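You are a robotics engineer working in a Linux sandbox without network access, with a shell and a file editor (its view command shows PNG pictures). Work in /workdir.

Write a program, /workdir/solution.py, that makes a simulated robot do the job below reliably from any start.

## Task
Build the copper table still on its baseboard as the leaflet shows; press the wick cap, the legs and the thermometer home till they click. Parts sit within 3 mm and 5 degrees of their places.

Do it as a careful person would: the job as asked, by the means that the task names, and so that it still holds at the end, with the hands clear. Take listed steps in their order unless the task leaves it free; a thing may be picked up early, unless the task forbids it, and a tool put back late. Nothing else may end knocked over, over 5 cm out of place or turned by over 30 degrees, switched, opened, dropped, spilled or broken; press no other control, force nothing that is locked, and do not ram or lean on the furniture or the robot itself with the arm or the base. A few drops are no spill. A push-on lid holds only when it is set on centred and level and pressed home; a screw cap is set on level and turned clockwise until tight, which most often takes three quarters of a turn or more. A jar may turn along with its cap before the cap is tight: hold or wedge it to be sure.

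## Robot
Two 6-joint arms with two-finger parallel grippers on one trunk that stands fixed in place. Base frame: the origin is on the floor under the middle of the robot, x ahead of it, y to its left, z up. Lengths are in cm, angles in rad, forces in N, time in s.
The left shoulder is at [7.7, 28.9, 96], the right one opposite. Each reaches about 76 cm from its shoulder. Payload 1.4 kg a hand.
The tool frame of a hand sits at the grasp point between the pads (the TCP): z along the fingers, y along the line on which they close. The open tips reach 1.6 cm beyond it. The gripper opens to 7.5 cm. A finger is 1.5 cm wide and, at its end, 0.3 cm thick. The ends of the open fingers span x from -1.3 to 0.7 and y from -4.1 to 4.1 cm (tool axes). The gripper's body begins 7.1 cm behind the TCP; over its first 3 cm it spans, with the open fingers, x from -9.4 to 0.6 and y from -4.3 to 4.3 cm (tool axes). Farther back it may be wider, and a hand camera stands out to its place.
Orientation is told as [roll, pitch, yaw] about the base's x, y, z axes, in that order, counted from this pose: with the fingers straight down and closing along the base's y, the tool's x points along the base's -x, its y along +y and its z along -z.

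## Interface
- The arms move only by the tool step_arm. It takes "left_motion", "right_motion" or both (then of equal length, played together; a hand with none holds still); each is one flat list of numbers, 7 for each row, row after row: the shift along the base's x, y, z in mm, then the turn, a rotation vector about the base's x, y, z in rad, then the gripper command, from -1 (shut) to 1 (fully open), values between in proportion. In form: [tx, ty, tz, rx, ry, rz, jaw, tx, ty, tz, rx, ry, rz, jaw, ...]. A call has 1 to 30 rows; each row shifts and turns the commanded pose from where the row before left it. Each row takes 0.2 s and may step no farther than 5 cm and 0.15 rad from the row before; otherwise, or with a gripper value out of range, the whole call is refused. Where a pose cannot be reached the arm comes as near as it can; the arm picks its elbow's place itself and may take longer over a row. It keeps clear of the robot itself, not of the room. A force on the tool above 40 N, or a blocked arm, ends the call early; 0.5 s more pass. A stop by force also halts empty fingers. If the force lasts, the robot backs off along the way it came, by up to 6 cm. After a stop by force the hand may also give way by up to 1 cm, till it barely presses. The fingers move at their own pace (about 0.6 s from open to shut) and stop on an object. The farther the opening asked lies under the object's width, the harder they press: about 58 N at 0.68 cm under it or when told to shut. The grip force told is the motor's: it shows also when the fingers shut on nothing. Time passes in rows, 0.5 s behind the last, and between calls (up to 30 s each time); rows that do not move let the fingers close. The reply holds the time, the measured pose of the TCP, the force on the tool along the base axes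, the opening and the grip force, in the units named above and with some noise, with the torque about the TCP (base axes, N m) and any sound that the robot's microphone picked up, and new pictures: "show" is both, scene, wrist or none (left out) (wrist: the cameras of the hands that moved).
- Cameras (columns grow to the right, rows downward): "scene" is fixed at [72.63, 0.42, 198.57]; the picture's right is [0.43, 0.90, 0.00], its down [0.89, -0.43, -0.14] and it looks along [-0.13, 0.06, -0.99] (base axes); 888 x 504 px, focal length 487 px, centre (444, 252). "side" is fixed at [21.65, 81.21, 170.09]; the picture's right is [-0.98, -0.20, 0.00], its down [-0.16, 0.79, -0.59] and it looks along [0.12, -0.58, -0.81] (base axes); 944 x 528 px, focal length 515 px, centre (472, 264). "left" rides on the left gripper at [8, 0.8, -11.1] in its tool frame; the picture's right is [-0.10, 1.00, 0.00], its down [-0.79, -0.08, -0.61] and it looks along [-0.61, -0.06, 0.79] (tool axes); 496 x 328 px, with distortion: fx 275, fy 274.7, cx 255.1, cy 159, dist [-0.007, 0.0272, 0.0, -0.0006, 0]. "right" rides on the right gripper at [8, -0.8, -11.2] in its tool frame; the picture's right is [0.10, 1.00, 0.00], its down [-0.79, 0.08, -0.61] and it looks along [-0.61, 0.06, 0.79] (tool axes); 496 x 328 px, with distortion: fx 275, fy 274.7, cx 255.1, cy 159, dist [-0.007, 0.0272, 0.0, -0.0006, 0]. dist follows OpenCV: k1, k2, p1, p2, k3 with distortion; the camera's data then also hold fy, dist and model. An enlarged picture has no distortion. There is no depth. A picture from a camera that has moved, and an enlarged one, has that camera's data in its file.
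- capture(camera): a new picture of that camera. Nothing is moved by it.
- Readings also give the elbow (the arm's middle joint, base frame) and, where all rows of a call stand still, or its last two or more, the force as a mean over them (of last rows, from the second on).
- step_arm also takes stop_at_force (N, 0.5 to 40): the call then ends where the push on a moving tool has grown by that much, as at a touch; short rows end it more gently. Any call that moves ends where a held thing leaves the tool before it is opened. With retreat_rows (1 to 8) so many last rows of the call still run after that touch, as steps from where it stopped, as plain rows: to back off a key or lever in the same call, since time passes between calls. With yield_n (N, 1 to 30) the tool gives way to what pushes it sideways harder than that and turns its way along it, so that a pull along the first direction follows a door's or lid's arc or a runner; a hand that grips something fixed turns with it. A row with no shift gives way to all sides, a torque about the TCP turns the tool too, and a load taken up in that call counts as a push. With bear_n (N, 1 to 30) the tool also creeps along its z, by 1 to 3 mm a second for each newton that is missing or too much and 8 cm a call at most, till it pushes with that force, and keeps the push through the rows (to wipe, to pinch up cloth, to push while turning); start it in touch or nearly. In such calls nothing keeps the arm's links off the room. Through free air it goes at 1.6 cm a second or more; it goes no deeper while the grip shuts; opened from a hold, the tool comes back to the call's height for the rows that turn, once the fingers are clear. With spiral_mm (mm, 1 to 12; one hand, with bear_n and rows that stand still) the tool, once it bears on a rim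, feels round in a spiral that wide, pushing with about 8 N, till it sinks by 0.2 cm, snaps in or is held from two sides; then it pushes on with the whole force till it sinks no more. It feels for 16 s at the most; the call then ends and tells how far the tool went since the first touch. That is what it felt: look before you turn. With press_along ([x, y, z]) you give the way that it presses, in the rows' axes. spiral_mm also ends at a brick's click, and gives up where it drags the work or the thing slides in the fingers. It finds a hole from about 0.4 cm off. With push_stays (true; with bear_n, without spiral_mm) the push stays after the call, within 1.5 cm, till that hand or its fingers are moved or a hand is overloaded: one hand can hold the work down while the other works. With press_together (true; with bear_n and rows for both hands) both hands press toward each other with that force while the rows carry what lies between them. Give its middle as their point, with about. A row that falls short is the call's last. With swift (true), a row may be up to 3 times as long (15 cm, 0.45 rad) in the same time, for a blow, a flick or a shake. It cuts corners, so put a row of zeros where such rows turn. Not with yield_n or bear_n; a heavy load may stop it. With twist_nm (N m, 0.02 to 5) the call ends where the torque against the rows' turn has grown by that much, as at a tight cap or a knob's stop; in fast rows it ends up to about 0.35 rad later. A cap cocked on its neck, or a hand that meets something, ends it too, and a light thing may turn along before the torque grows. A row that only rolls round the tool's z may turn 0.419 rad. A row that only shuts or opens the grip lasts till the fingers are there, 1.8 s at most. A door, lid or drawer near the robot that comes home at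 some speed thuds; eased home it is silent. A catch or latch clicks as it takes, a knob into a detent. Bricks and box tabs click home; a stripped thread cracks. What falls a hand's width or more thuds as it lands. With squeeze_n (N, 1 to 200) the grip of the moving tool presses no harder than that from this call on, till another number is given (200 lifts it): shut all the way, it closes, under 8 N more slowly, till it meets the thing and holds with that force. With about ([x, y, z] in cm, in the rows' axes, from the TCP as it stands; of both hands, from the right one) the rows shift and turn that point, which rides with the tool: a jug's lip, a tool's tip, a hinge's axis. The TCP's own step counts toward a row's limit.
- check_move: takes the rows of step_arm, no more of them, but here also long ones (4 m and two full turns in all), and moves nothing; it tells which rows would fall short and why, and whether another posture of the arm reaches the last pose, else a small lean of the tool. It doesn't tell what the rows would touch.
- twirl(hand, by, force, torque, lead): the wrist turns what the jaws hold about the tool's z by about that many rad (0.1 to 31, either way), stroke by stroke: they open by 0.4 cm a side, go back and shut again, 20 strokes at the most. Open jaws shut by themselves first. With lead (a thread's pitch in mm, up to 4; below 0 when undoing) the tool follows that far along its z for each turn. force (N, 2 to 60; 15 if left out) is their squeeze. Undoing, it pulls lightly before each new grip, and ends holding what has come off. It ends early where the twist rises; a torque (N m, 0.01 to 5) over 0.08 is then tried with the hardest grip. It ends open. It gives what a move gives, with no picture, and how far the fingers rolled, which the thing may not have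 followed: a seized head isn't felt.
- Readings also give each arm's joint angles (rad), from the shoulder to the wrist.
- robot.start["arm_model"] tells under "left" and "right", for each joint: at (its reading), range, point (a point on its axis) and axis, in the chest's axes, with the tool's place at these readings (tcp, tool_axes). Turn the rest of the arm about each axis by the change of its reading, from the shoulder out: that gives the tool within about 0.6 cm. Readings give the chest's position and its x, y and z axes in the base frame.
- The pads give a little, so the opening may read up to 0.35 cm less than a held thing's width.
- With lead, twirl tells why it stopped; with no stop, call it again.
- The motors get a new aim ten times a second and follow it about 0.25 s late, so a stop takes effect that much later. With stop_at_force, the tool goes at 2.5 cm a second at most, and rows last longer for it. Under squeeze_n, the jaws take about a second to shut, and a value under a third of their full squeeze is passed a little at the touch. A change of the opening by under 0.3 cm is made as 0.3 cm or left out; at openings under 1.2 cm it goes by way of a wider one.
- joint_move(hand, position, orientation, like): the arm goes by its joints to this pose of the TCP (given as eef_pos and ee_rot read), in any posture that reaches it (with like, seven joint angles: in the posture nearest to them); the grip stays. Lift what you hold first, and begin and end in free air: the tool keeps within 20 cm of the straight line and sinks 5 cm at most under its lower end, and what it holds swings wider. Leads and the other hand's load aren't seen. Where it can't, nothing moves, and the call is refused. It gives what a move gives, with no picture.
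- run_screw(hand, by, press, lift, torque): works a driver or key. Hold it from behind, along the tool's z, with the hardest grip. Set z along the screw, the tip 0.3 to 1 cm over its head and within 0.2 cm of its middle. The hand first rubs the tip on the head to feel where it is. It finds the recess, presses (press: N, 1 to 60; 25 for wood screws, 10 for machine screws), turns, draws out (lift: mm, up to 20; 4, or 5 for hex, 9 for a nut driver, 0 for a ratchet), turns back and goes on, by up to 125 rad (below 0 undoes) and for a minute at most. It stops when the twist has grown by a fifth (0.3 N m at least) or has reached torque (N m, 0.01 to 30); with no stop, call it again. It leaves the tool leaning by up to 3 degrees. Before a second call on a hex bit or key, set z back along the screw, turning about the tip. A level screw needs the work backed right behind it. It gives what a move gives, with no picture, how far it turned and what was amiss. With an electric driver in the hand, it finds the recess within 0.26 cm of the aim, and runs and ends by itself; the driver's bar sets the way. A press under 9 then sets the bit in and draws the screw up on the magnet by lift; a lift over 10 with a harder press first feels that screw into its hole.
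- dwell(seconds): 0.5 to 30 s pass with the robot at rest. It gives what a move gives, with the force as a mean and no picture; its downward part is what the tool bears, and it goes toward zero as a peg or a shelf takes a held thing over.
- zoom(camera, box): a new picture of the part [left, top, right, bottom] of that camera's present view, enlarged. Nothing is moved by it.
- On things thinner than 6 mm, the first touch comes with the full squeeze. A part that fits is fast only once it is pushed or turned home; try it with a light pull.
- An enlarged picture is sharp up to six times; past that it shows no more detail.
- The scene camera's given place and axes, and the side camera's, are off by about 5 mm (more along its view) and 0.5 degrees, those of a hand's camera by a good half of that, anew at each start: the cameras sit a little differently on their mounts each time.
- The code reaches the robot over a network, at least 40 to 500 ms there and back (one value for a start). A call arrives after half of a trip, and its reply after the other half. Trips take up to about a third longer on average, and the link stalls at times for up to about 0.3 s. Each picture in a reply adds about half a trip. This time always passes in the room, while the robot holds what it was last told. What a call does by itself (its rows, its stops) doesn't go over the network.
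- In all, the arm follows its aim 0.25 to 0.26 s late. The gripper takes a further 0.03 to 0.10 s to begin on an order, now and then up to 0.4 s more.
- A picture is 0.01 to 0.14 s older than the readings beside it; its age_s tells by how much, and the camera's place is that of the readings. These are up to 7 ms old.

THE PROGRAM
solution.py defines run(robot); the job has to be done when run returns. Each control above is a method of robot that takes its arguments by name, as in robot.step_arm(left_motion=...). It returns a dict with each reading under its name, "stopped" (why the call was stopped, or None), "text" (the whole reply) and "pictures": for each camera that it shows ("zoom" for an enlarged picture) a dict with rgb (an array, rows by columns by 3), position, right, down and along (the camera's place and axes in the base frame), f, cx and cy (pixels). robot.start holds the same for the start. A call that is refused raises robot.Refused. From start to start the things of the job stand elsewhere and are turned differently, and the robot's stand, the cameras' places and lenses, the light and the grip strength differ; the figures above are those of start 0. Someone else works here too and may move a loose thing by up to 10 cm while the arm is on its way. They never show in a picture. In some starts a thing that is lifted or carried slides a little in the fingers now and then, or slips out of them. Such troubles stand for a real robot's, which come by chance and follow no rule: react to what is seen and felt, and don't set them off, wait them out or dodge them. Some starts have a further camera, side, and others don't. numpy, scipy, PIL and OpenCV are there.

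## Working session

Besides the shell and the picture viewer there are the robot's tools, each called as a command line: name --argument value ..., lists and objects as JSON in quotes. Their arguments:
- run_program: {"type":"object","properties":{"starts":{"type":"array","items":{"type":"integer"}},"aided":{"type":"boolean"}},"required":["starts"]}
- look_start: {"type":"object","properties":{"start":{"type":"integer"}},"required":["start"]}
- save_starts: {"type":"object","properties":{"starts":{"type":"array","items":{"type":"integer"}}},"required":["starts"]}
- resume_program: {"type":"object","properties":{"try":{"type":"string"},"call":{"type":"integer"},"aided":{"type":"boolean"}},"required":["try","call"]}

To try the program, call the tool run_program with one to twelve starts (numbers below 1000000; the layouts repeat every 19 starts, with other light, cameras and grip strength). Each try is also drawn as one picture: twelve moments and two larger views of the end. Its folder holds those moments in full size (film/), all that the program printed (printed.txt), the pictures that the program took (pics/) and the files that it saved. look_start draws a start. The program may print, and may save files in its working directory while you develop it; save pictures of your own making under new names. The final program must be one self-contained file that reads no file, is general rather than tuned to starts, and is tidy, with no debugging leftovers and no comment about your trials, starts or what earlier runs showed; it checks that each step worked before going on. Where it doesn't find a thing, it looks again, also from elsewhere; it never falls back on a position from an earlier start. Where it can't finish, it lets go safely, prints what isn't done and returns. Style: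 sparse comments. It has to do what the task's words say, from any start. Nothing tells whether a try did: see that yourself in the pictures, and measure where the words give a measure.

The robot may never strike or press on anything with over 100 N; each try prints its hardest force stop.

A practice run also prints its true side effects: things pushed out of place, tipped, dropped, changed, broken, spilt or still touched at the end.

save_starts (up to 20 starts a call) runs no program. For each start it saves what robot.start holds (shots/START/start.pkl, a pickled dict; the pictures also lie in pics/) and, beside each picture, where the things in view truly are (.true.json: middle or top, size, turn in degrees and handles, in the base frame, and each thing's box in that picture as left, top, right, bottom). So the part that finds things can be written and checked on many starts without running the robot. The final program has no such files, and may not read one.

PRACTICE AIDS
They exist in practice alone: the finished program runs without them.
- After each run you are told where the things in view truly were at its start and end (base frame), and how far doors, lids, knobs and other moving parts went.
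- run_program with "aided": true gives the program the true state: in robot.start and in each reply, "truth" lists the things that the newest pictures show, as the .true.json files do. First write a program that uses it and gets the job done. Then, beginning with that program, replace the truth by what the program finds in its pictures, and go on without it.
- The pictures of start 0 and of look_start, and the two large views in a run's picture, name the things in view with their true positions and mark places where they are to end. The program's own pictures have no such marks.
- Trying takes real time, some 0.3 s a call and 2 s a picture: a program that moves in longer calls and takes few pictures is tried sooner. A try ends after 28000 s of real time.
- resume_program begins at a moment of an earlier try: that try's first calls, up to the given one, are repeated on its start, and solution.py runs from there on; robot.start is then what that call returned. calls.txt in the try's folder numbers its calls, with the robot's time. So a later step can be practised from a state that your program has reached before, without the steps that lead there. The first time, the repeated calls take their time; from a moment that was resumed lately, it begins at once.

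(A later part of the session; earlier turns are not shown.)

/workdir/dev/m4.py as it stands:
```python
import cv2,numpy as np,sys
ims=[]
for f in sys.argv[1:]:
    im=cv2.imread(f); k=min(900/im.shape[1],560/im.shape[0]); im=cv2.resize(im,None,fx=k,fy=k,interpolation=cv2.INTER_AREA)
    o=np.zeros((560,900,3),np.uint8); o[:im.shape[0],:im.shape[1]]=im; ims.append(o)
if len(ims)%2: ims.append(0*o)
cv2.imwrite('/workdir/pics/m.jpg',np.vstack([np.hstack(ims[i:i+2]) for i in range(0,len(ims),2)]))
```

run_program --starts '[80,81,82,83,84,85,86,87]'

```text
start 80: the program ran to its end; ended at 1612 s after 919 calls; force stops 0; side effects: none; picture: runs/030_start80/film.png
truly, at the start (base frame, cm): still baseboard middle [49.0, -1.0, 78.4], turned -92.0 degrees; spirit burner middle [29.4, 15.2, 75.8], turned 63.0 degrees; stand ring middle [49.1, 31.1, 75.9], turned -52.0 degrees; copper boiler middle [30.4, 30.9, 78.4], turned -139.0 degrees; herb sieve middle [34.0, 49.6, 76.8], turned -167.0 degrees; onion head middle [40.0, -32.3, 78.9], turned -93.0 degrees; receiving glass middle [35.6, -0.3, 76.3], turned -68.0 degrees; copper cooler middle [33.6, -13.7, 77.9], turned 160.0 degrees; copper coil middle [68.4, -39.7, 76.6], turned -134.0 degrees; wick cap middle [61.6, -10.4, 75.3], turned 167.0 degrees; stand leg middle [52.3, -22.7, 79.6], turned -83.0 degrees; stand leg middle [52.7, -26.2, 79.6], turned -83.0 degrees; stand leg middle [53.1, -29.6, 79.6], turned -83.0 degrees; dial thermometer middle [57.1, -22.2, 76.2], turned 30.0 degrees; ring rest middle [49.1, 31.1, 74.9], turned -72.0 degrees; drilled parts block middle [53.4, -31.9, 75.1], turned -83.0 degrees
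truly, at the end (base frame, cm): still baseboard middle [49.0, -1.0, 78.4], turned -92.0 degrees; spirit burner middle [49.2, 7.5, 77.6], turned 87.0 degrees; stand ring middle [49.2, 7.5, 85.0], turned -92.0 degrees; copper boiler middle [49.1, 7.5, 87.1], turned -100.0 degrees; onion head middle [49.0, 2.5, 95.3], turned -92.0 degrees; receiving glass middle [48.6, -12.8, 78.1], turned -26.0 degrees; copper cooler middle [48.7, -7.4, 85.9], turned -92.0 degrees; copper coil middle [48.7, -5.5, 87.1], turned -145.0 degrees; stand leg middle [55.1, 7.3, 80.8], turned -51.0 degrees; stand leg middle [46.6, 12.6, 80.8], turned -11.0 degrees; stand leg middle [46.2, 2.6, 80.8], turned -40.0 degrees; dial thermometer middle [49.1, 7.5, 98.8], turned 157.0 degrees
Trying again, as the left arm was stopped: stopped in row 6 (left hand): the held thing left the tool; the commanded pose is now the measured one.
The still is built.

start 81: the program ran to its end; ended at 1421 s after 849 calls; force stops 0; side effects: none; picture: runs/030_start81/film.png
truly, at the start (base frame, cm): still baseboard middle [38.7, 1.9, 78.4], turned -86.0 degrees; spirit burner middle [23.0, -11.4, 75.8], turned -84.0 degrees; stand ring middle [51.6, 27.4, 75.9], turned -87.0 degrees; copper boiler middle [29.1, 40.9, 78.4], turned 97.0 degrees; herb sieve middle [47.2, 44.1, 76.8], turned 43.0 degrees; onion head middle [37.3, -25.3, 78.9], turned -88.0 degrees; receiving glass middle [53.5, 3.4, 76.3], turned 27.0 degrees; copper cooler middle [38.3, -44.2, 77.9], turned -173.0 degrees; copper coil middle [34.9, -41.8, 76.6], turned 111.0 degrees; wick cap middle [22.2, 15.1, 75.3], turned -132.0 degrees; stand leg middle [48.4, -20.7, 79.6], turned -86.0 degrees; stand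 leg middle [48.6, -24.2, 79.6], turned -86.0 degrees; stand leg middle [48.9, -27.7, 79.6], turned -86.0 degrees; dial thermometer middle [25.0, -24.3, 75.8], turned 153.0 degrees; ring rest middle [51.6, 27.4, 74.9], turned -107.0 degrees; drilled parts block middle [49.1, -29.9, 75.1], turned -86.0 degrees
truly, at the end (base frame, cm): still baseboard middle [38.7, 1.9, 78.4], turned -86.0 degrees; spirit burner middle [38.0, 10.3, 77.6], turned 20.0 degrees; stand ring middle [38.0, 10.4, 85.0], turned 154.0 degrees; copper boiler middle [38.0, 10.4, 87.1], turned 41.0 degrees; herb sieve middle [37.9, 10.4, 90.9], turned 7.0 degrees; onion head middle [38.3, 5.4, 95.3], turned -86.0 degrees; receiving glass middle [39.6, -9.9, 78.1], turned 1.0 degrees; copper cooler middle [39.1, -4.6, 85.9], turned -86.0 degrees; copper coil middle [38.9, -2.7, 87.1], turned -59.0 degrees; wick cap middle [38.0, 10.3, 79.9], turned -48.0 degrees; stand leg middle [43.8, 10.8, 80.8], turned -46.0 degrees; stand leg middle [35.5, 5.1, 80.8], turned -86.0 degrees; stand leg middle [34.8, 15.1, 80.8], turned -25.0 degrees; dial thermometer middle [37.9, 10.3, 98.8], turned -125.0 degrees
The still is built.

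start 82: the program ran to its end; ended at 1762 s after 950 calls; force stops 0; side effects: none; picture: runs/030_start82/film.png
truly, at the start (base frame, cm): still baseboard middle [52.9, 12.3, 78.4], turned -89.0 degrees; spirit burner middle [38.0, 10.3, 75.8], turned -156.0 degrees; stand ring middle [54.8, 38.2, 75.9], turned -97.0 degrees; copper boiler middle [38.0, 32.0, 78.4], turned 81.0 degrees; herb sieve middle [50.0, 56.0, 76.8], turned -174.0 degrees; onion head middle [48.8, -18.1, 78.9], turned -81.0 degrees; receiving glass middle [35.0, -5.2, 76.3], turned 87.0 degrees; copper cooler middle [35.8, -18.7, 77.9], turned -71.0 degrees; copper coil middle [62.2, -5.4, 76.6], turned -14.0 degrees; wick cap middle [37.6, 2.7, 75.3], turned 148.0 degrees; stand leg middle [69.9, -16.4, 79.6], turned -117.0 degrees; stand leg middle [68.3, -19.5, 79.6], turned -117.0 degrees; stand leg middle [66.7, -22.6, 79.6], turned -117.0 degrees; dial thermometer middle [48.0, -32.4, 75.8], turned -43.0 degrees; ring rest middle [54.8, 38.2, 74.9], turned -117.0 degrees
truly, at the end (base frame, cm): still baseboard middle [52.8, 12.3, 78.4], turned -89.0 degrees; spirit burner middle [52.6, 20.8, 77.6], turned -144.0 degrees; stand ring middle [52.6, 20.8, 85.0], turned -89.0 degrees; copper boiler middle [52.6, 20.8, 87.1], turned 73.0 degrees; herb sieve middle [52.5, 20.8, 90.9], turned 148.0 degrees; onion head middle [52.6, 15.9, 95.3], turned -89.0 degrees; receiving glass middle [52.9, 0.5, 78.1], turned 69.0 degrees; copper cooler middle [52.9, 5.9, 85.9], turned -89.0 degrees; copper coil middle [52.8, 7.8, 87.1], turned -74.0 degrees; wick cap middle [52.6, 20.8, 79.9], turned 90.0 degrees; stand leg middle [58.5, 20.9, 80.8], turned -89.0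 degrees; stand leg middle [49.7, 25.7, 80.8], turned -95.0 degrees; dial thermometer middle [52.6, 20.9, 98.8], turned 89.0 degrees
The still is built.

start 83: the program ran to its end; ended at 1466 s after 816 calls; force stops 0; side effects: none; picture: runs/030_start83/film.png
truly, at the start (base frame, cm): still baseboard middle [41.4, 1.8, 78.4], turned 83.0 degrees; spirit burner middle [37.9, 26.9, 75.8], turned -15.0 degrees; stand ring middle [54.7, 32.8, 75.9], turned -59.0 degrees; copper boiler middle [33.1, 45.3, 78.4], turned 101.0 degrees; herb sieve middle [27.0, 20.9, 76.8], turned 62.0 degrees; onion head middle [35.4, -28.3, 78.9], turned -121.0 degrees; receiving glass middle [62.5, -8.7, 76.3], turned -31.0 degrees; copper cooler middle [39.2, -45.5, 77.9], turned -80.0 degrees; copper coil middle [44.4, -48.0, 76.6], turned 115.0 degrees; wick cap middle [28.3, 5.2, 75.3], turned -39.0 degrees; stand leg middle [56.1, -22.2, 79.6], turned -93.0 degrees; stand leg middle [55.9, -25.7, 79.6], turned -93.0 degrees; stand leg middle [55.7, -29.2, 79.6], turned -93.0 degrees; dial thermometer middle [69.4, -34.8, 75.8], turned -106.0 degrees; ring rest middle [54.7, 32.8, 74.9], turned -79.0 degrees; drilled parts block middle [55.6, -31.4, 75.1], turned -93.0 degrees
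truly, at the end (base frame, cm): still baseboard middle [41.4, 1.8, 78.4], turned 83.0 degrees; spirit burner middle [40.2, -6.6, 77.6], turned -52.0 degrees; stand ring middle [40.3, -6.6, 85.0], turned -157.0 degrees; copper boiler middle [40.3, -6.7, 87.1], turned 23.0 degrees; herb sieve middle [40.3, -6.8, 90.9], turned 19.0 degrees; onion head middle [35.4, -28.3, 78.9], turned -121.0 degrees; receiving glass middle [43.0, 13.5, 78.1], turned -8.0 degrees; copper cooler middle [42.2, 8.2, 85.9], turned 82.0 degrees; copper coil middle [41.9, 6.2, 87.1], turned -105.0 degrees; wick cap middle [40.2, -6.6, 79.9], turned -56.0 degrees; stand leg middle [43.8, -2.0, 80.8], turned -68.0 degrees; stand leg middle [42.5, -12.0, 80.8], turned -78.0 degrees; stand leg middle [34.6, -5.8, 80.8], turned -47.0 degrees; dial thermometer middle [69.4, -34.8, 75.8], turned -106.0 degrees
Trying again, as neither hand can bring the head to its place.
Trying again, as neither hand can bring the head to its place.
Trying again, as neither hand can bring the head to its place.
Trying again, as neither hand can bring the head to its place.
Trying again, as neither hand can bring the head to its place.
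Trying again, as neither hand can bring the head to its place.
Trying again, as neither hand can bring the head to its place.
Trying again, as neither hand can bring the head to its place.
Trying again, as neither hand can bring the head to its place.
Trying again, as neither hand can bring the head to its place.
Trying again, as neither hand can bring the head to its place.
Trying again, as neither hand can bring the head to its place.
Not in place: head, thermometer.

start 84: the program ran to its end; ended at 5145 s after 1676 calls; force stops 0; side effects: none; picture: runs/030_start84/film.png
truly, at the start (base frame, cm): still baseboard middle [44.4, 3.4, 78.4], turned 176.0 degrees; spirit burner middle [30.3, 32.2, 75.8], turned -146.0 degrees; stand ring middle [48.4, 37.1, 75.9], turned -103.0 degrees; copper boiler middle [29.3, 48.5, 78.4], turned 80.0 degrees; herb sieve middle [49.6, 57.8, 76.8], turned -170.0 degrees; onion head middle [30.4, -15.5, 78.9], turned -89.0 degrees; receiving glass middle [23.1, 3.7, 76.3], turned 151.0 degrees; copper cooler middle [35.2, -30.5, 77.9], turned -27.0 degrees; copper coil middle [78.7, -25.0, 76.6], turned 152.0 degrees; wick cap middle [43.3, 17.0, 75.3], turned -2.0 degrees; stand leg middle [52.4, -10.7, 79.6], turned -75.0 degrees; stand leg middle [53.4, -14.0, 79.6], turned -75.0 degrees; stand leg middle [54.3, -17.4, 79.6], turned -75.0 degrees; dial thermometer middle [55.1, -35.5, 75.8], turned 0.0 degrees; ring rest middle [48.4, 37.1, 74.9], turned -123.0 degrees; drilled parts block middle [54.9, -19.6, 75.1], turned -75.0 degrees
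truly, at the end (base frame, cm): still baseboard middle [44.4, 3.4, 78.4], turned 176.0 degrees; spirit burner middle [52.8, 2.8, 77.6], turned 111.0 degrees; stand ring middle [52.8, 2.7, 85.0], turned -64.0 degrees; copper boiler middle [52.7, 2.8, 87.1], turned -24.0 degrees; onion head middle [47.8, 3.2, 95.3], turned 175.0 degrees; receiving glass middle [32.6, 4.2, 78.1], turned 107.0 degrees; copper cooler middle [37.9, 3.8, 85.9], turned 177.0 degrees; copper coil middle [39.7, 3.8, 87.1], turned 50.0 degrees; wick cap middle [52.8, 2.8, 79.9], turned -5.0 degrees; stand leg middle [58.0, 5.4, 80.8], turned -73.0 degrees; stand leg middle [52.4, -3.0, 80.8], turned -64.0 degrees; stand leg middle [48.0, 6.1, 80.8], turned -43.0 degrees; dial thermometer middle [55.1, -35.5, 75.8], turned 0.0 degrees
Trying again, as the thermometer is not to be found.
Trying again, as the thermometer is not to be found.
Trying again, as the thermometer is not to be found.
Trying again, as the thermometer is not to be found.
Trying again, as the thermometer is not to be found.
Trying again, as the thermometer is not to be found.
Trying again, as the thermometer is not to be found.
Trying again, as the thermometer is not to be found.
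Trying again, as the thermometer is not to be found.
Trying again, as the thermometer is not to be found.
Trying again, as the thermometer is not to be found.
Trying again, as the thermometer is not to be found.
Not in place: thermometer.

start 85: the program ran to its end; ended at 1526 s after 886 calls; force stops 0; side effects: none; picture: runs/030_start85/film.png
truly, at the start (base frame, cm): still baseboard middle [46.7, 1.6, 78.4], turned -88.0 degrees; spirit burner middle [55.5, 44.2, 75.8], turned 169.0 degrees; stand ring middle [56.9, 29.1, 75.9], turned -95.0 degrees; copper boiler middle [34.4, 29.0, 78.4], turned 147.0 degrees; herb sieve middle [34.4, 48.2, 76.8], turned -5.0 degrees; onion head middle [42.7, -26.9, 78.9], turned -101.0 degrees; receiving glass middle [60.8, -9.8, 76.3], turned 30.0 degrees; copper cooler middle [29.1, -33.2, 77.9], turned -177.0 degrees; copper coil middle [54.2, -58.7, 76.6], turned 88.0 degrees; wick cap middle [29.8, 18.3, 75.3], turned 174.0 degrees; stand leg middle [53.7, -21.3, 79.6], turned -76.0 degrees; stand leg middle [54.5, -24.7, 79.6], turned -76.0 degrees; stand leg middle [55.4, -28.1, 79.6], turned -76.0 degrees; dial thermometer middle [29.8, -12.2, 75.8], turned 55.0 degrees; ring rest middle [56.9, 29.1, 74.9], turned -115.0 degrees; drilled parts block middle [55.9, -30.2, 75.1], turned -76.0 degrees
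truly, at the end (base frame, cm): still baseboard middle [46.7, 1.6, 78.4], turned -88.0 degrees; spirit burner middle [46.4, 10.0, 77.6], turned 121.0 degrees; stand ring middle [46.5, 10.1, 85.0], turned -88.0 degrees; copper boiler middle [46.4, 10.1, 87.1], turned 129.0 degrees; herb sieve middle [46.4, 10.1, 90.9], turned -64.0 degrees; onion head middle [46.0, 5.2, 95.3], turned -94.0 degrees; receiving glass middle [47.2, -10.1, 78.1], turned 32.0 degrees; copper cooler middle [46.9, -4.8, 85.9], turned -88.0 degrees; copper coil middle [46.8, -2.9, 87.1], turned 134.0 degrees; wick cap middle [46.4, 10.0, 79.9], turned 156.0 degrees; stand leg middle [52.2, 10.3, 80.8], turned -39.0 degrees; stand leg middle [43.7, 5.0, 80.8], turned -37.0 degrees; stand leg middle [43.4, 15.0, 80.8], turned -56.0 degrees; dial thermometer middle [46.4, 10.1, 98.8], turned 104.0 degrees
The still is built.

start 86: the program ran to its end; ended at 1624 s after 817 calls; force stops 0; side effects: none; picture: runs/030_start86/film.png
truly, at the start (base frame, cm): still baseboard middle [42.0, 9.9, 78.4], turned -89.0 degrees; spirit burner middle [24.9, 19.7, 75.8], turned -83.0 degrees; stand ring middle [54.3, 42.0, 75.9], turned -102.0 degrees; copper boiler middle [37.9, 56.6, 78.4], turned -165.0 degrees; herb sieve middle [37.6, 37.1, 76.8], turned 92.0 degrees; onion head middle [30.3, -15.8, 78.9], turned -3.0 degrees; receiving glass middle [55.3, -3.1, 76.3], turned 8.0 degrees; copper cooler middle [26.1, 4.1, 77.9], turned -51.0 degrees; copper coil middle [44.3, -25.0, 76.7], turned -75.0 degrees; wick cap middle [27.6, 26.3, 75.3], turned 157.0 degrees; stand leg middle [50.5, -12.5, 79.6], turned -88.0 degrees; stand leg middle [50.6, -16.0, 79.6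], turned -88.0 degrees; stand leg middle [50.7, -19.5, 79.6], turned -88.0 degrees; dial thermometer middle [59.6, -20.3, 75.8], turned -96.0 degrees; drilled parts block middle [50.8, -21.7, 75.1], turned -88.0 degrees; ring rest middle [54.3, 42.0, 74.9], turned -122.0 degrees
truly, at the end (base frame, cm): still baseboard middle [42.0, 9.9, 78.4], turned -89.0 degrees; spirit burner middle [41.9, 18.4, 77.6], turned 178.0 degrees; stand ring middle [41.8, 18.4, 85.0], turned 151.0 degrees; copper boiler middle [41.8, 18.4, 87.1], turned 135.0 degrees; herb sieve middle [41.7, 18.5, 90.9], turned 52.0 degrees; onion head middle [41.8, 13.5, 95.3], turned -89.0 degrees; receiving glass middle [42.3, -1.7, 78.1], turned -12.0 degrees; copper cooler middle [42.0, 3.5, 85.9], turned -90.0 degrees; copper coil middle [42.1, 5.4, 87.1], turned -52.0 degrees; wick cap middle [41.9, 18.4, 79.9], turned -152.0 degrees; stand leg middle [47.7, 18.5, 80.8], turned -69.0 degrees; stand leg middle [39.1, 13.4, 80.8], turned -50.0 degrees; stand leg middle [38.9, 23.4, 80.8], turned -39.0 degrees; dial thermometer middle [41.7, 18.4, 98.8], turned -145.0 degrees
The still is built.

start 87: the program ran to its end; ended at 1742 s after 904 calls; force stops 0; side effects: none; picture: runs/030_start87/film.png
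truly, at the start (base frame, cm): still baseboard middle [50.1, 0.9, 78.4], turned -95.0 degrees; spirit burner middle [36.4, 10.0, 75.8], turned -4.0 degrees; stand ring middle [50.8, 27.8, 75.9], turned -76.0 degrees; copper boiler middle [34.0, 30.2, 78.4], turned 144.0 degrees; herb sieve middle [58.5, 43.8, 76.8], turned -73.0 degrees; onion head middle [43.8, -26.1, 78.9], turned -85.0 degrees; receiving glass middle [34.2, -8.7, 76.3], turned 128.0 degrees; copper cooler middle [32.8, -27.0, 77.9], turned -180.0 degrees; copper coil middle [41.5, -34.6, 76.6], turned -143.0 degrees; wick cap middle [36.7, 0.6, 75.3], turned 129.0 degrees; stand leg middle [54.1, -22.9, 79.6], turned -89.0 degrees; stand leg middle [54.1, -26.4, 79.6], turned -89.0 degrees; stand leg middle [54.2, -29.9, 79.6], turned -89.0 degrees; dial thermometer middle [74.8, -34.7, 75.8], turned -147.0 degrees; ring rest middle [50.8, 27.8, 74.9], turned -96.0 degrees; drilled parts block middle [54.2, -32.1, 75.1], turned -89.0 degrees
truly, at the end (base frame, cm): still baseboard middle [50.1, 0.9, 78.4], turned -95.0 degrees; spirit burner middle [50.7, 9.4, 77.6], turned -9.0 degrees; stand ring middle [50.8, 9.4, 85.0], turned -95.0 degrees; copper boiler middle [50.7, 9.4, 87.1], turned 89.0 degrees; herb sieve middle [50.7, 9.4, 90.9], turned -111.0 degrees; onion head middle [50.3, 4.4, 95.3], turned -94.0 degrees; receiving glass middle [49.2, -10.9, 78.1], turned 173.0 degrees; copper cooler middle [49.5, -5.5, 85.9], turned -95.0 degrees; copper coil middle [49.7, -3.5, 87.1], turned 88.0 degrees; wick cap middle [50.7, 9.4, 79.9], turned -96.0 degrees; stand leg middle [56.6, 8.9, 80.8], turned -24.0 degrees; stand leg middle [48.3, 14.6, 80.8], turned 2.0 degrees; stand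 leg middle [47.5, 4.6, 80.8], turned -53.0 degrees; dial thermometer middle [50.6, 9.4, 98.8], turned -151.0 degrees
Trying again, as the sieve is not where it was.
The still is built.
```

```bash
cd /workdir; echo 83; sed -n '/CAL/,/took/p' runs/030_start83/log.txt | grep -v "seek\|trim" | cut -c1-150; grep -n "STEP\|detour\|choose head" runs/030_start83/log.txt | tail -50 | head -30 | cut -c1-120; echo 84; sed -n '1,60p' runs/030_start84/log.txt | grep -v "seek#.*calib" | cut -c1-150
```

```text
83
[44 122s] CAL [-0. -1.  0.] [] [-0.53  0.3  -0.08 -2.93  0.15 -1.42] [-0.57  0.59 -0.13 -1.52 -0.12 -0.7 ]
[48 122s]   glance leaf 0.83 base 0.72 bloc 0.86 ring 0.71 boil 0.67 head 0.73 cool 0.69 siev 0.75 burn 0.59 cap 0.78 coil 0.71 ther 0.50 leg 0.44 leg
[50 122s] STEP burner 1 real 447 cpu 102 mem 254
[50 122s]   detour head inf None
[50 122s]   detour head inf None
[50 122s]   detour thermometer 4.04 [ 36.  -31.   75.8   0. ]
[50 122s]   detour thermometer 4.06 [ 39.  -34.   75.8   0. ]
[50 122s]   choose burner 0.24 left lean 16 z 2.0
[59 150s]   took burner w 5.08 local [-0.5  0.  -0.6  0.4  0.  -0.1]
970:[771 1399s] STEP head 2 real 2496 cpu 464 mem 254
971:[771 1399s]   choose head inf
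972:[771 1399s]   detour head inf None
973:[771 1399s]   detour head inf None
974:[771 1399s]   detour head inf None
978:[776 1399s] STEP head 3 real 2510 cpu 468 mem 254
979:[776 1399s]   choose head inf
980:[776 1399s]   detour head inf None
981:[776 1399s]   detour head inf None
982:[776 1399s]   detour head inf None
986:[781 1399s] STEP head 4 real 2525 cpu 472 mem 254
987:[781 1399s]   choose head inf
988:[781 1399s]   detour head inf None
989:[781 1399s]   detour head inf None
990:[781 1399s]   detour head inf None
994:[786 1399s] STEP head 5 real 2539 cpu 476 mem 254
995:[786 1399s]   choose head inf
996:[786 1399s]   detour head inf None
997:[786 1399s]   detour head inf None
998:[786 1399s]   detour head inf None
1002:[791 1399s] STEP head 6 real 2549 cpu 480 mem 254
1003:[791 1399s]   choose head inf
1004:[791 1399s]   detour head inf None
1005:[791 1399s]   detour head inf None
1006:[791 1399s]   detour head inf None
1010:[796 1399s] STEP head 7 real 2563 cpu 483 mem 254
1011:[796 1399s]   choose head inf
1012:[796 1399s]   detour head inf None
1013:[796 1399s]   detour head inf None
1014:[796 1399s]   detour head inf None
84
[2 8s]   glance
[12 8s]   find leaflet scene Survey sure 0.75 [73.19 15.48 87.19  1.  ]
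[12 8s]   find baseboard scene Survey sure 0.74 [45.19  2.76 78.54  1.  ]
[12 8s]   find block scene Survey sure 0.68 [ 55.94 -20.2   75.12   1.  ]
[12 8s]   find ring scene Survey sure 0.73 [48.87 36.44 75.81  1.  ]
[12 8s]   find boiler scene Survey sure 0.6 [29.95 48.03 78.7   1.  ]
[12 8s]   find head scene Survey sure 0.6 [ 31.34 -16.36  78.54   1.  ]
[12 8s]   find cooler scene Survey UNSURE 0.68 [ 36.32 -31.36  77.82   1.  ]
[12 8s]   find sieve scene Survey sure 0.65 [49.99 57.42 77.06  1.  ]
[12 8s]   find burner scene Survey sure 0.68 [30.75 31.41 75.76  1.  ]
[12 8s]   find cap scene Survey sure 0.73 [44.05 16.38 75.3   1.  ]
[12 8s]   find coil scene Survey UNSURE 0 False
[12 8s]   find thermometer scene Survey sure 0.34 [ 32.44 -38.    75.86   0.02]
[12 8s]   find glass scene Survey sure 0.33 [23.86  2.84 76.28  1.  ]
[12 8s]   find rest scene Survey sure 0.46 [48.82 36.47 74.92  1.  ]
[13 8s]     seek#1 register baseboard score 0.60 n 404 strain 0.6 [-2.   0.6  1.   0.  -0.  -0.2]
[23 8s]   find cooler side Survey UNSURE 0.68 [ 36.32 -31.36  77.82   1.  ]
[23 8s]   find coil side Survey sure 0.56 [ 79.75 -25.51  76.66  -0.02]
[23 8s] STEP burner 0 real 434 cpu 114 mem 321
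[54 139s]   glance leaf 0.76 base 0.68 bloc 0.68 ring 0.75 boil 0.63 head 0.65 **cool 0.00 siev 0.73 burn 0.67 cap 0.66 coil 0.65 ther 0.26 leg 0.65 l
[54 139s] CAL [ 0.4 -1.   0. ] [] [ 2.35  0.7  -0.09  2.79 -1.24 -0.32] [ 2.51  0.59 -1.18 -0.9  -2.4   1.44]
[57 139s]   glance leaf 0.76 base 0.67 bloc 0.68 ring 0.74 boil 0.63 head 0.65 **cool 0.00 siev 0.73 burn 0.69 cap 0.66 coil 0.68 ther 0.34 leg 0.65 l
[58 139s]     seek#14 register baseboard score 0.72 n 785 strain 0.3 [ 0.7  2.4  2.   0.  -0.1  0.1]
[71 185s]     seek#15 examine cooler score 0.68 n 212 strain 0.8 [ 3.6  2.6 -0.7 -0.5  0.6  1.2]
[71 185s]    respun 0
[71 185s]   examined cooler True [ 36.02 -29.66  77.9    0.    -0.     1.  ]
[71 185s]   find cooler scene Survey sure 0 [ 36.02 -29.66  77.9    1.  ]
[73 185s] STEP burner 1 real 602 cpu 163 mem 321
[73 185s]   detour coil 5.66 [ 36.2  -28.    76.65   0.  ]
[73 185s]   detour coil 5.64 [ 44.6  -44.16  76.65   0.  ]
[73 185s]   choose burner 0.68 left lean 24 z 2.0
[75 197s]     seek#16 spot burner score 0.63 n 252 strain 0.5 [ 2.1  1.6 -0.5  0.1 -0.   0. ]
[76 200s]    trim [-0.3 -1.3  0.4  0.1 -0.4 -0.1]
[78 202s]     seek#17 spot burner score 0.69 n 284 strain 0.2 [-0.1  0.5  0.3 -0.  -0.1 -0. ]
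[81 206s]     seek#18 gauge burner score 0.67 n 202 strain 0.2 [-0.2  0.6 -0.2  0.4 -0.2 -0. ]
[81 206s]   took burner w 5.02 local [ 0.1  0.4 -0.1  0.2 -0.2  0.1]
[83 211s]     seek#19 gauge burner score 0.63 n 207 strain 0.8 [ 0.7  0.5  0.5  0.1  0.6 -0. ]
[83 211s]   carried burner w 5.02 lean 23
[84 218s]   post right
[85 218s]     seek#20 register baseboard score 0.61 n 516 strain 0.8 [ 0.4  1.  -0.3  0.2  0.1  0.1]
[86 218s]     seek#21 register baseboard score 0.73 n 495 strain 0.3 [-0.5 -0.6 -0.6  0.   0.   0.1]
[86 218s]     seek#22 measure burner score 0.65 n 89 strain 1.0 [-1.7  1.3  1.3  0.   0.  -0. ]
[86 218s]     seek#23 gauge burner score 0.62 n 252 strain 0.1 [-0.1  0.3 -0.2  0.1 -0.2  0. ]
[86 218s]    measure [-2.8  2.2 20.6 -0.1  1.1 -0.1]
[87 222s]    trim [ 1.4 -0.4  2.3  0.3  0.  -0.1]
[88 224s]    trim [-1.9  1.3 -1.9  0.6  0.9 -0.1]
[89 224s]     seek#24 register baseboard score 0.66 n 656 strain 1.7 [-1.8  1.2  1.3  0.1  0.1  0.1]
[90 224s]     seek#25 register baseboard score 0.79 n 474 strain 0.0 [-0.  -0.2  0.1  0.   0.  -0. ]
```

```bash
cd /workdir; awk '/STEP head/{f=1} f' runs/030_start85/log.txt | grep -v "trim\|register" | cut -c1-140 | head -120
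```

```text
[662 1123s] STEP head 0 real 1993 cpu 398 mem 259
[662 1123s]   choose head 0.79 right lean 48 z 8.7
[664 1131s]     seek#469 spot head score 0.57 n 139 strain 0.2 [ 0.5  0.4 -0.3 -0.1  0.1  0.8]
[667 1134s]     seek#470 spot head score 0.46 n 218 strain 0.1 [ 0.4  0.3 -0.2 -0.   0.1 -0. ]
[673 1142s]     seek#471 gauge head score 0.47 n 213 strain 2.3 [-0.7 -0.2 -0.3  1.2  0.5  2.7]
[673 1142s]   took head w 2.18 local [ 0.3  0.4 -0.7 -3.3 -0.5 -0.7]
[676 1148s]     seek#472 gauge head score 0.57 n 215 strain 0.4 [-0.3 -0.1 -0.4  0.3 -0.9  0.9]
[676 1148s]   carried head w 2.18 lean 47
[677 1154s]   post left
[679 1154s]     seek#475 gauge head score 0.56 n 213 strain 0.3 [-0.2  0.3 -0.1 -0.1 -0.4  0.3]
[681 1154s]     seek#478 measure head score 0.50 n 380 strain 3.7 [ 2.3  0.7  1.7 -0.9 -0.2  0.5]
[681 1154s]    measure [ 3.3 -1.5 43.1 -1.4 -1.3  1.9]
[685 1165s]     seek#481 gauge head score 0.56 n 212 strain 0.1 [-0.2 -0.1  0.1  0.1 -0.2 -0.1]
[687 1165s]     seek#484 measure head score 0.54 n 425 strain 0.5 [-0.4  0.1 -0.4 -0.4  0.1 -0.2]
[687 1165s]    measure [-0.8 -0.6 40.7 -0.4 -0.4 -0.7]
[690 1173s]     seek#487 gauge head score 0.56 n 213 strain 0.5 [-0.6  0.3  0.2  0.  -0.1 -0.1]
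[692 1173s]     seek#490 measure head score 0.53 n 421 strain 0.2 [ 0.4  0.2  1.  -0.  -0.1  0. ]
[692 1173s]    measure [-0.5  1.  37.6 -0.3 -0.4 -0.7]
[695 1180s]     seek#493 gauge head score 0.57 n 213 strain 0.6 [ 0.3 -0.6 -0.2 -0.1 -0.4  0. ]
[697 1180s]     seek#496 measure head score 0.52 n 419 strain 0.1 [-0.4  0.3 -0.1 -0.   0.2 -0. ]
[697 1180s]    measure [ 0.6  0.7 35.3 -0.6 -0.9 -0.3]
[700 1188s]     seek#499 gauge head score 0.57 n 213 strain 0.1 [-0.   0.3  0.1  0.1 -0.1 -0. ]
[702 1188s]     seek#502 measure head score 0.54 n 414 strain 0.1 [ 0.3 -0.6  0.  -0.   0.1 -0.1]
[702 1188s]    measure [-0.   0.9 33.6 -0.2 -0.4 -0. ]
[705 1196s]     seek#505 gauge head score 0.57 n 213 strain 0.0 [-0.2 -0.1 -0.1  0.  -0.   0.1]
[707 1196s]     seek#508 measure head score 0.54 n 413 strain 0.0 [ 0.   0.2 -0.1 -0.1  0.  -0.1]
[707 1196s]    measure [-0.5  0.8 35.1  0.4 -0.1  0. ]
[710 1204s]     seek#511 gauge head score 0.59 n 214 strain 0.0 [-0.1 -0.1 -0.2 -0.1 -0.  -0. ]
[712 1204s]     seek#514 measure head score 0.54 n 419 strain 0.0 [-0.  -0.1  0.  -0.  -0.   0.1]
[712 1204s]    measure [-0.6 -0.8 36.1  0.4 -0.1 -0.1]
[714 1212s]    lower True 1.31 F [3.5, 2.6, -0.3]
[717 1216s]     seek#517 gauge head score 0.58 n 214 strain 0.1 [ 0.1  0.2  0.4  0.1 -0.2 -0.1]
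[719 1216s]     seek#520 measure head score 0.51 n 422 strain 0.1 [ 0.3  0.   0.1 -0.1 -0.1  0. ]
[719 1216s]    measure [-1.   0.3 19.2  0.2  0.4  0.2]
[722 1224s]     seek#523 gauge head score 0.58 n 214 strain 0.0 [ 0.1 -0.1 -0.   0.  -0.1  0. ]
[724 1224s]     seek#526 measure head score 0.53 n 424 strain 0.1 [-0.1  0.1 -0.  -0.1 -0.1 -0.1]
[724 1224s]    measure [-0.5 -0.3 16.9  0.   0.3  0. ]
[728 1234s]    lower False 1.69 F [3.7, 2.6, 1.8]
[730 1234s]     seek#529 gauge head score 0.58 n 211 strain 3.9 [-0.4  0.2  0.2 -2.5  1.3 -0.3]
[732 1234s]     seek#532 measure head score 0.46 n 358 strain 1.2 [ 0.3 -0.3 -0.3 -0.2  0.1 -0.7]
[732 1234s]    measure [ 2.6 -1.7 12.1 -1.8  0.6 -1.1]
[733 1242s]    bear 3 dev [ 1.  -0.3 -0.9 -0.1 -0.1 -0.3] F [-2.0, -2.7, 3.6] [0.03, 0.07, 0.06] lean 47
[735 1242s]     seek#535 gauge head score 0.59 n 215 strain 0.7 [ 0.3 -0.4 -0.1 -0.7  0.5 -0.2]
[737 1242s]     seek#538 measure head score 0.44 n 362 strain 0.7 [-0.6  1.5  0.7  0.2  0.1  0.1]
[737 1242s]    measure [ 2.6 -1.9 12.1 -2.5  1.1 -1.5]
[738 1251s]    bear 3 dev [-0.2  0.  -0.6  0.1 -0.   0. ] F [1.0, -0.3, 2.8] [0.07, 0.09, 0.02] lean 47
[738 1251s]   enter False
[742 1254s]     seek#541 gauge head score 0.60 n 216 strain 0.2 [ 0.2  0.2  0.1 -0.2  0.4 -0.6]
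[744 1254s]     seek#544 measure head score 0.53 n 381 strain 0.8 [ 0.2 -1.4 -0.2  0.1 -0.2  0.4]
[744 1254s]    measure [ 3.1 -3.  46.5 -2.6  1.1 -1.9]
[749 1265s]     seek#547 gauge head score 0.59 n 215 strain 0.1 [ 0.   0.3  0.  -0.   0.1 -0.1]
[751 1265s]     seek#550 measure head score 0.53 n 417 strain 0.1 [ 0.   0.  -0.7  0.  -0.1  0.1]
[751 1265s]    measure [-0.2 -0.9 41.6  0.3  0.2  0.1]
[754 1274s]     seek#553 gauge head score 0.58 n 214 strain 0.1 [-0.2  0.1  0.2 -0.   0.  -0.2]
[756 1274s]     seek#556 measure head score 0.53 n 408 strain 0.1 [ 0.1  0.   0.1  0.1 -0.2 -0. ]
[756 1274s]    measure [-1.9  1.6 35.4  0.9  0.3  0.6]
[759 1283s]     seek#559 gauge head score 0.59 n 220 strain 2.0 [ 1.1 -0.8 -0.3  0.1 -0.3  0. ]
[761 1283s]     seek#562 measure head score 0.53 n 408 strain 0.4 [-1.2  1.   0.   0.1  0.1  0.1]
[761 1283s]    measure [ 1.6 -0.1 35.9  0.6 -0.5 -0.1]
[764 1291s]     seek#565 gauge head score 0.59 n 215 strain 2.3 [-1.1  0.8 -0.4  0.   0.4 -0.2]
[766 1291s]     seek#568 measure head score 0.52 n 416 strain 0.6 [ 1.4 -1.2 -0.  -0.  -0.2  0.1]
[766 1291s]    measure [ 0.9 -0.8 34.   0.6 -0.3 -0.1]
[769 1301s]     seek#571 gauge head score 0.59 n 215 strain 0.2 [ 0.3 -0.2  0.1 -0.  -0.2 -0.1]
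[771 1301s]     seek#574 measure head score 0.53 n 407 strain 0.0 [-0.4  0.3  0.1 -0.  -0.   0. ]
[771 1301s]    measure [ 0.7 -0.8 34.1  0.6 -0.5 -0.1]
[774 1310s]     seek#577 gauge head score 0.58 n 216 strain 0.3 [ 0.3 -0.4  0.3  0.1 -0.1 -0. ]
[776 1310s]     seek#580 measure head score 0.52 n 406 strain 0.1 [-0.4  0.4 -0.3  0.   0.1 -0. ]
[776 1310s]    measure [ 0.4 -1.  35.2  0.7 -0.5 -0.2]
[778 1319s]    lower True 1.22 F [2.4, 2.6, -0.7]
[781 1323s]     seek#583 gauge head score 0.59 n 215 strain 0.4 [-0.4  0.5 -0.1  0.1  0.  -0.1]
[783 1323s]     seek#586 measure head score 0.50 n 413 strain 0.6 [-0.   0.2 -0.2 -0.3 -0.4  0. ]
[783 1323s]    measure [-2.9 -0.4 18.3  0.3 -0.1  0.3]
[786 1333s]     seek#589 gauge head score 0.59 n 215 strain 0.2 [ 0.2 -0.2 -0.  -0.  -0.2 -0.1]
[788 1333s]     seek#592 measure head score 0.52 n 416 strain 0.3 [-0.2  0.3  0.4  0.2  0.3 -0. ]
[788 1333s]    measure [-1.5 -0.8 16.   0.2 -0.1  0. ]
[791 1342s]     seek#595 gauge head score 0.60 n 215 strain 0.0 [ 0.1 -0.   0.1  0.1 -0.   0. ]
[793 1342s]     seek#598 measure head score 0.48 n 381 strain 0.4 [ 0.  -0.1 -0.2  0.2  0.4  0.1]
[793 1342s]    measure [-1.5 -1.  13.4  0.1  0.4  0. ]
[796 1350s]     seek#601 gauge head score 0.59 n 214 strain 0.1 [-0.2  0.2  0.   0.  -0.  -0.1]
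[798 1350s]     seek#604 measure head score 0.52 n 417 strain 0.1 [ 0.5 -0.3  0.3  0.   0.1 -0. ]
[798 1350s]    measure [ 0.7  0.1 14.9  0.4  0.1 -0.1]
[802 1359s]    lower True 1.49 F [1.7, 2.0, 0.1]
[804 1359s]     seek#607 gauge head score 0.60 n 218 strain 0.1 [ 0.  -0.3 -0.1 -0.2 -0.  -0.1]
[806 1359s]     seek#610 measure head score 0.45 n 345 strain 0.3 [-0.4  0.1 -0.4  0.   0.3  0.1]
[806 1359s]    measure [0.5 0.1 0.4 0.4 0.1 0. ]
[806 1359s]   enter True
[807 1368s]    bear 3 dev [-0.  -1.  -1.4  0.2  0.1 -0. ] F [0.4, 1.0, 2.9] [-0.08, 0.02, -0.07] lean 50
[808 1370s]    bear 0 dev [ 0.3  0.2  1.   0.1 -0.1 -0. ] F [-1.5, -1.6, -1.2] [-0.01, -0.02, -0.06] lean 50
[810 1370s]     seek#613 gauge head score 0.60 n 219 strain 0.1 [ 0.2  0.   0.3 -0.   0.  -0.1]
[812 1370s]     seek#616 measure head score 0.45 n 350 strain 0.3 [-0.3  0.7  0.7 -0.1  0.3  0. ]
[812 1370s]    measure [ 0.4  0.3  0.8  0.2  0.3 -0.2]
[812 1370s]   pressed True
[819 1382s]     seek#621 seat head score 0.41 n 565 strain 0.4 [-0.1 -0.3 -0.5 -1.  -0.4 -0.3]
[821 1399s] SEATED head [ 1.  -0.8 -0.3] 0.85
[823 1399s]   glance leaf 0.77 base 0.49 bloc 0.84 ring 0.59 boil 0.61 head 0.41 cool 0.50 siev 0.52 burn 0.38 cap 0.00 coil 0.41 ther 0.48 
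[825 1399s] STEP thermometer 0 real 2690 cpu 554 mem 259
[825 1399s]   choose thermometer 1.41 left lean 92 z 5.0
[828 1411s]     seek#622 spot thermometer score 0.55 n 203 strain 1.4 [ 0.1  0.  -1.5  1.6 -1.5  0.3]
[832 1419s]     seek#623 spot thermometer score 0.63 n 250 strain 0.5 [ 0.5 -0.5  0.8  0.1 -0.1  0.2]
[836 1425s]     seek#624 gauge thermometer score 0.64 n 164 strain 0.3 [-0.6 -0.2 -0.9  0.  -0.  -0.2]
[836 1425s]   took thermometer w 3.44 local [ 0.5 -0.4  1.3 -0.4 -0.2  0.3]
[838 1431s]     seek#625 gauge thermometer score 0.70 n 165 strain 0.9 [ 0.7  1.1 -0.2 -0.4  0.1  0.1]
[838 1431s]   carried thermometer w 3.44 lean 92
[839 1438s]   post right
[841 1438s]     seek#628 gauge thermometer score 0.72 n 124 strain 0.0 [ 0.2 -0.3  0.1 -0.  -0.   0. ]
[843 1438s]     seek#631 measure thermometer score 0.45 n 243 strain 0.5 [-1.5 -0.9  0.3 -0.  -0.1  0. ]
[843 1438s]    measure [-0.4 -2.1 55.6 -0.6  0.6  0.8]
[847 1447s]     seek#634 gauge thermometer score 0.73 n 154 strain 0.4 [-0.6  0.3 -0.2  0.2  0.1 -0. ]
[849 1447s]     seek#637 measure thermometer score 0.37 n 283 strain 0.6 [ 0.1  0.3 -0.1  0.3 -0.5 -0. ]
[849 1447s]    measure [ 0.2  1.  41.3  0.5 -0.  -0.1]
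[852 1460s]     seek#640 gauge thermometer score 0.71 n 153 strain 0.1 [ 0.3 -0.2  0.  -0.  -0.   0. ]
[854 1460s]     seek#643 measure thermometer score 0.37 n 279 strain 0.4 [-0.1 -0.   0.3  0.4 -0.1  0. ]
[854 1460s]    measure [ 1.7  0.5 41.4  0.3 -0.6 -0. ]
[857 1470s]     seek#646 gauge thermometer score 0.74 n 140 strain 0.0 [-0.1  0.   0.1 -0.1 -0.  -0. ]
[859 1470s]     seek#649 measure thermometer score 0.38 n 285 strain 0.1 [ 0.1 -0.3 -0.4 -0.1 -0.1  0. ]
[859 1470s]    measure [-0.4  0.3 38.2 -0.2 -0.1  0. ]
[865 1482s]    lower False 3.82 F [-0.7, 0.0, 2.8]
[867 1482s]     seek#652 gauge thermometer score 0.73 n 124 strain 0.1 [-0.3 -0.  -0.1  0.   0.  -0. ]
[869 1482s]     seek#655 measure thermometer score 0.47 n 211 strain 0.1 [-0.1  0.4  0.2  0.2  0.   0. ]
[869 1482s]    measure [ 0.   0.8 23.3 -0.  -1.4 -0.2]
```

```bash
cd /workdir; awk '/STEP thermometer/{f=1} f' runs/030_start85/log.txt | grep -v "trim\|register" | cut -c1-170 | tail -22; d=runs/030_start85/fits; python3 dev/m4.py $d/470.jpg $d/472.jpg $d/613.jpg $d/616.jpg $d/621.jpg $d/614.jpg
```

```text
[849 1447s]    measure [ 0.2  1.  41.3  0.5 -0.  -0.1]
[852 1460s]     seek#640 gauge thermometer score 0.71 n 153 strain 0.1 [ 0.3 -0.2  0.  -0.  -0.   0. ]
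[854 1460s]     seek#643 measure thermometer score 0.37 n 279 strain 0.4 [-0.1 -0.   0.3  0.4 -0.1  0. ]
[854 1460s]    measure [ 1.7  0.5 41.4  0.3 -0.6 -0. ]
[857 1470s]     seek#646 gauge thermometer score 0.74 n 140 strain 0.0 [-0.1  0.   0.1 -0.1 -0.  -0. ]
[859 1470s]     seek#649 measure thermometer score 0.38 n 285 strain 0.1 [ 0.1 -0.3 -0.4 -0.1 -0.1  0. ]
[859 1470s]    measure [-0.4  0.3 38.2 -0.2 -0.1  0. ]
[865 1482s]    lower False 3.82 F [-0.7, 0.0, 2.8]
[867 1482s]     seek#652 gauge thermometer score 0.73 n 124 strain 0.1 [-0.3 -0.  -0.1  0.   0.  -0. ]
[869 1482s]     seek#655 measure thermometer score 0.47 n 211 strain 0.1 [-0.1  0.4  0.2  0.2  0.   0. ]
[869 1482s]    measure [ 0.   0.8 23.3 -0.  -1.4 -0.2]
[869 1482s]   enter True
[870 1491s]    bear 3 dev [-1.3 -0.2  8.3 -0.  -1.4 -0.5] F [-1.8, 1.2, 6.1] [0.04, 0.06, 0.04] lean 92
[871 1494s]    stroke 14 True dev [-0.6  0.2 -3.   0.  -0.1 -0.3]
[872 1498s]    step |  / heard: snap
[872 1498s]    stroke 19 True dev [ -0.5   0.8 -13.6   0.1   1.8   0.3]
[873 1499s]    bear 0 dev [ 0.7 -0.1  0.9 -0.3 -0.   0.2] F [-0.5, -1.0, 0.0] [0.05, -0.01, -0.01] lean 91
[873 1499s]   pressed True
[880 1503s]     seek#660 seat thermometer score 0.60 n 476 strain 0.1 [-0.1 -0.1  0.6 -0.3  0.3 -0. ]
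[882 1523s] SEATED thermometer [-0.2 -0.3  0.6] 0.42
[884 1523s]   glance leaf 0.72 base 0.50 bloc 0.82 ring 0.55 boil 0.65 head 0.43 cool 0.54 siev 0.52 burn 0.38 cap 0.00 coil 0.39 ther 0.00 leg 0.00 leg 0.00 leg 0.00 gla
[886 1523s] END real 2922
```

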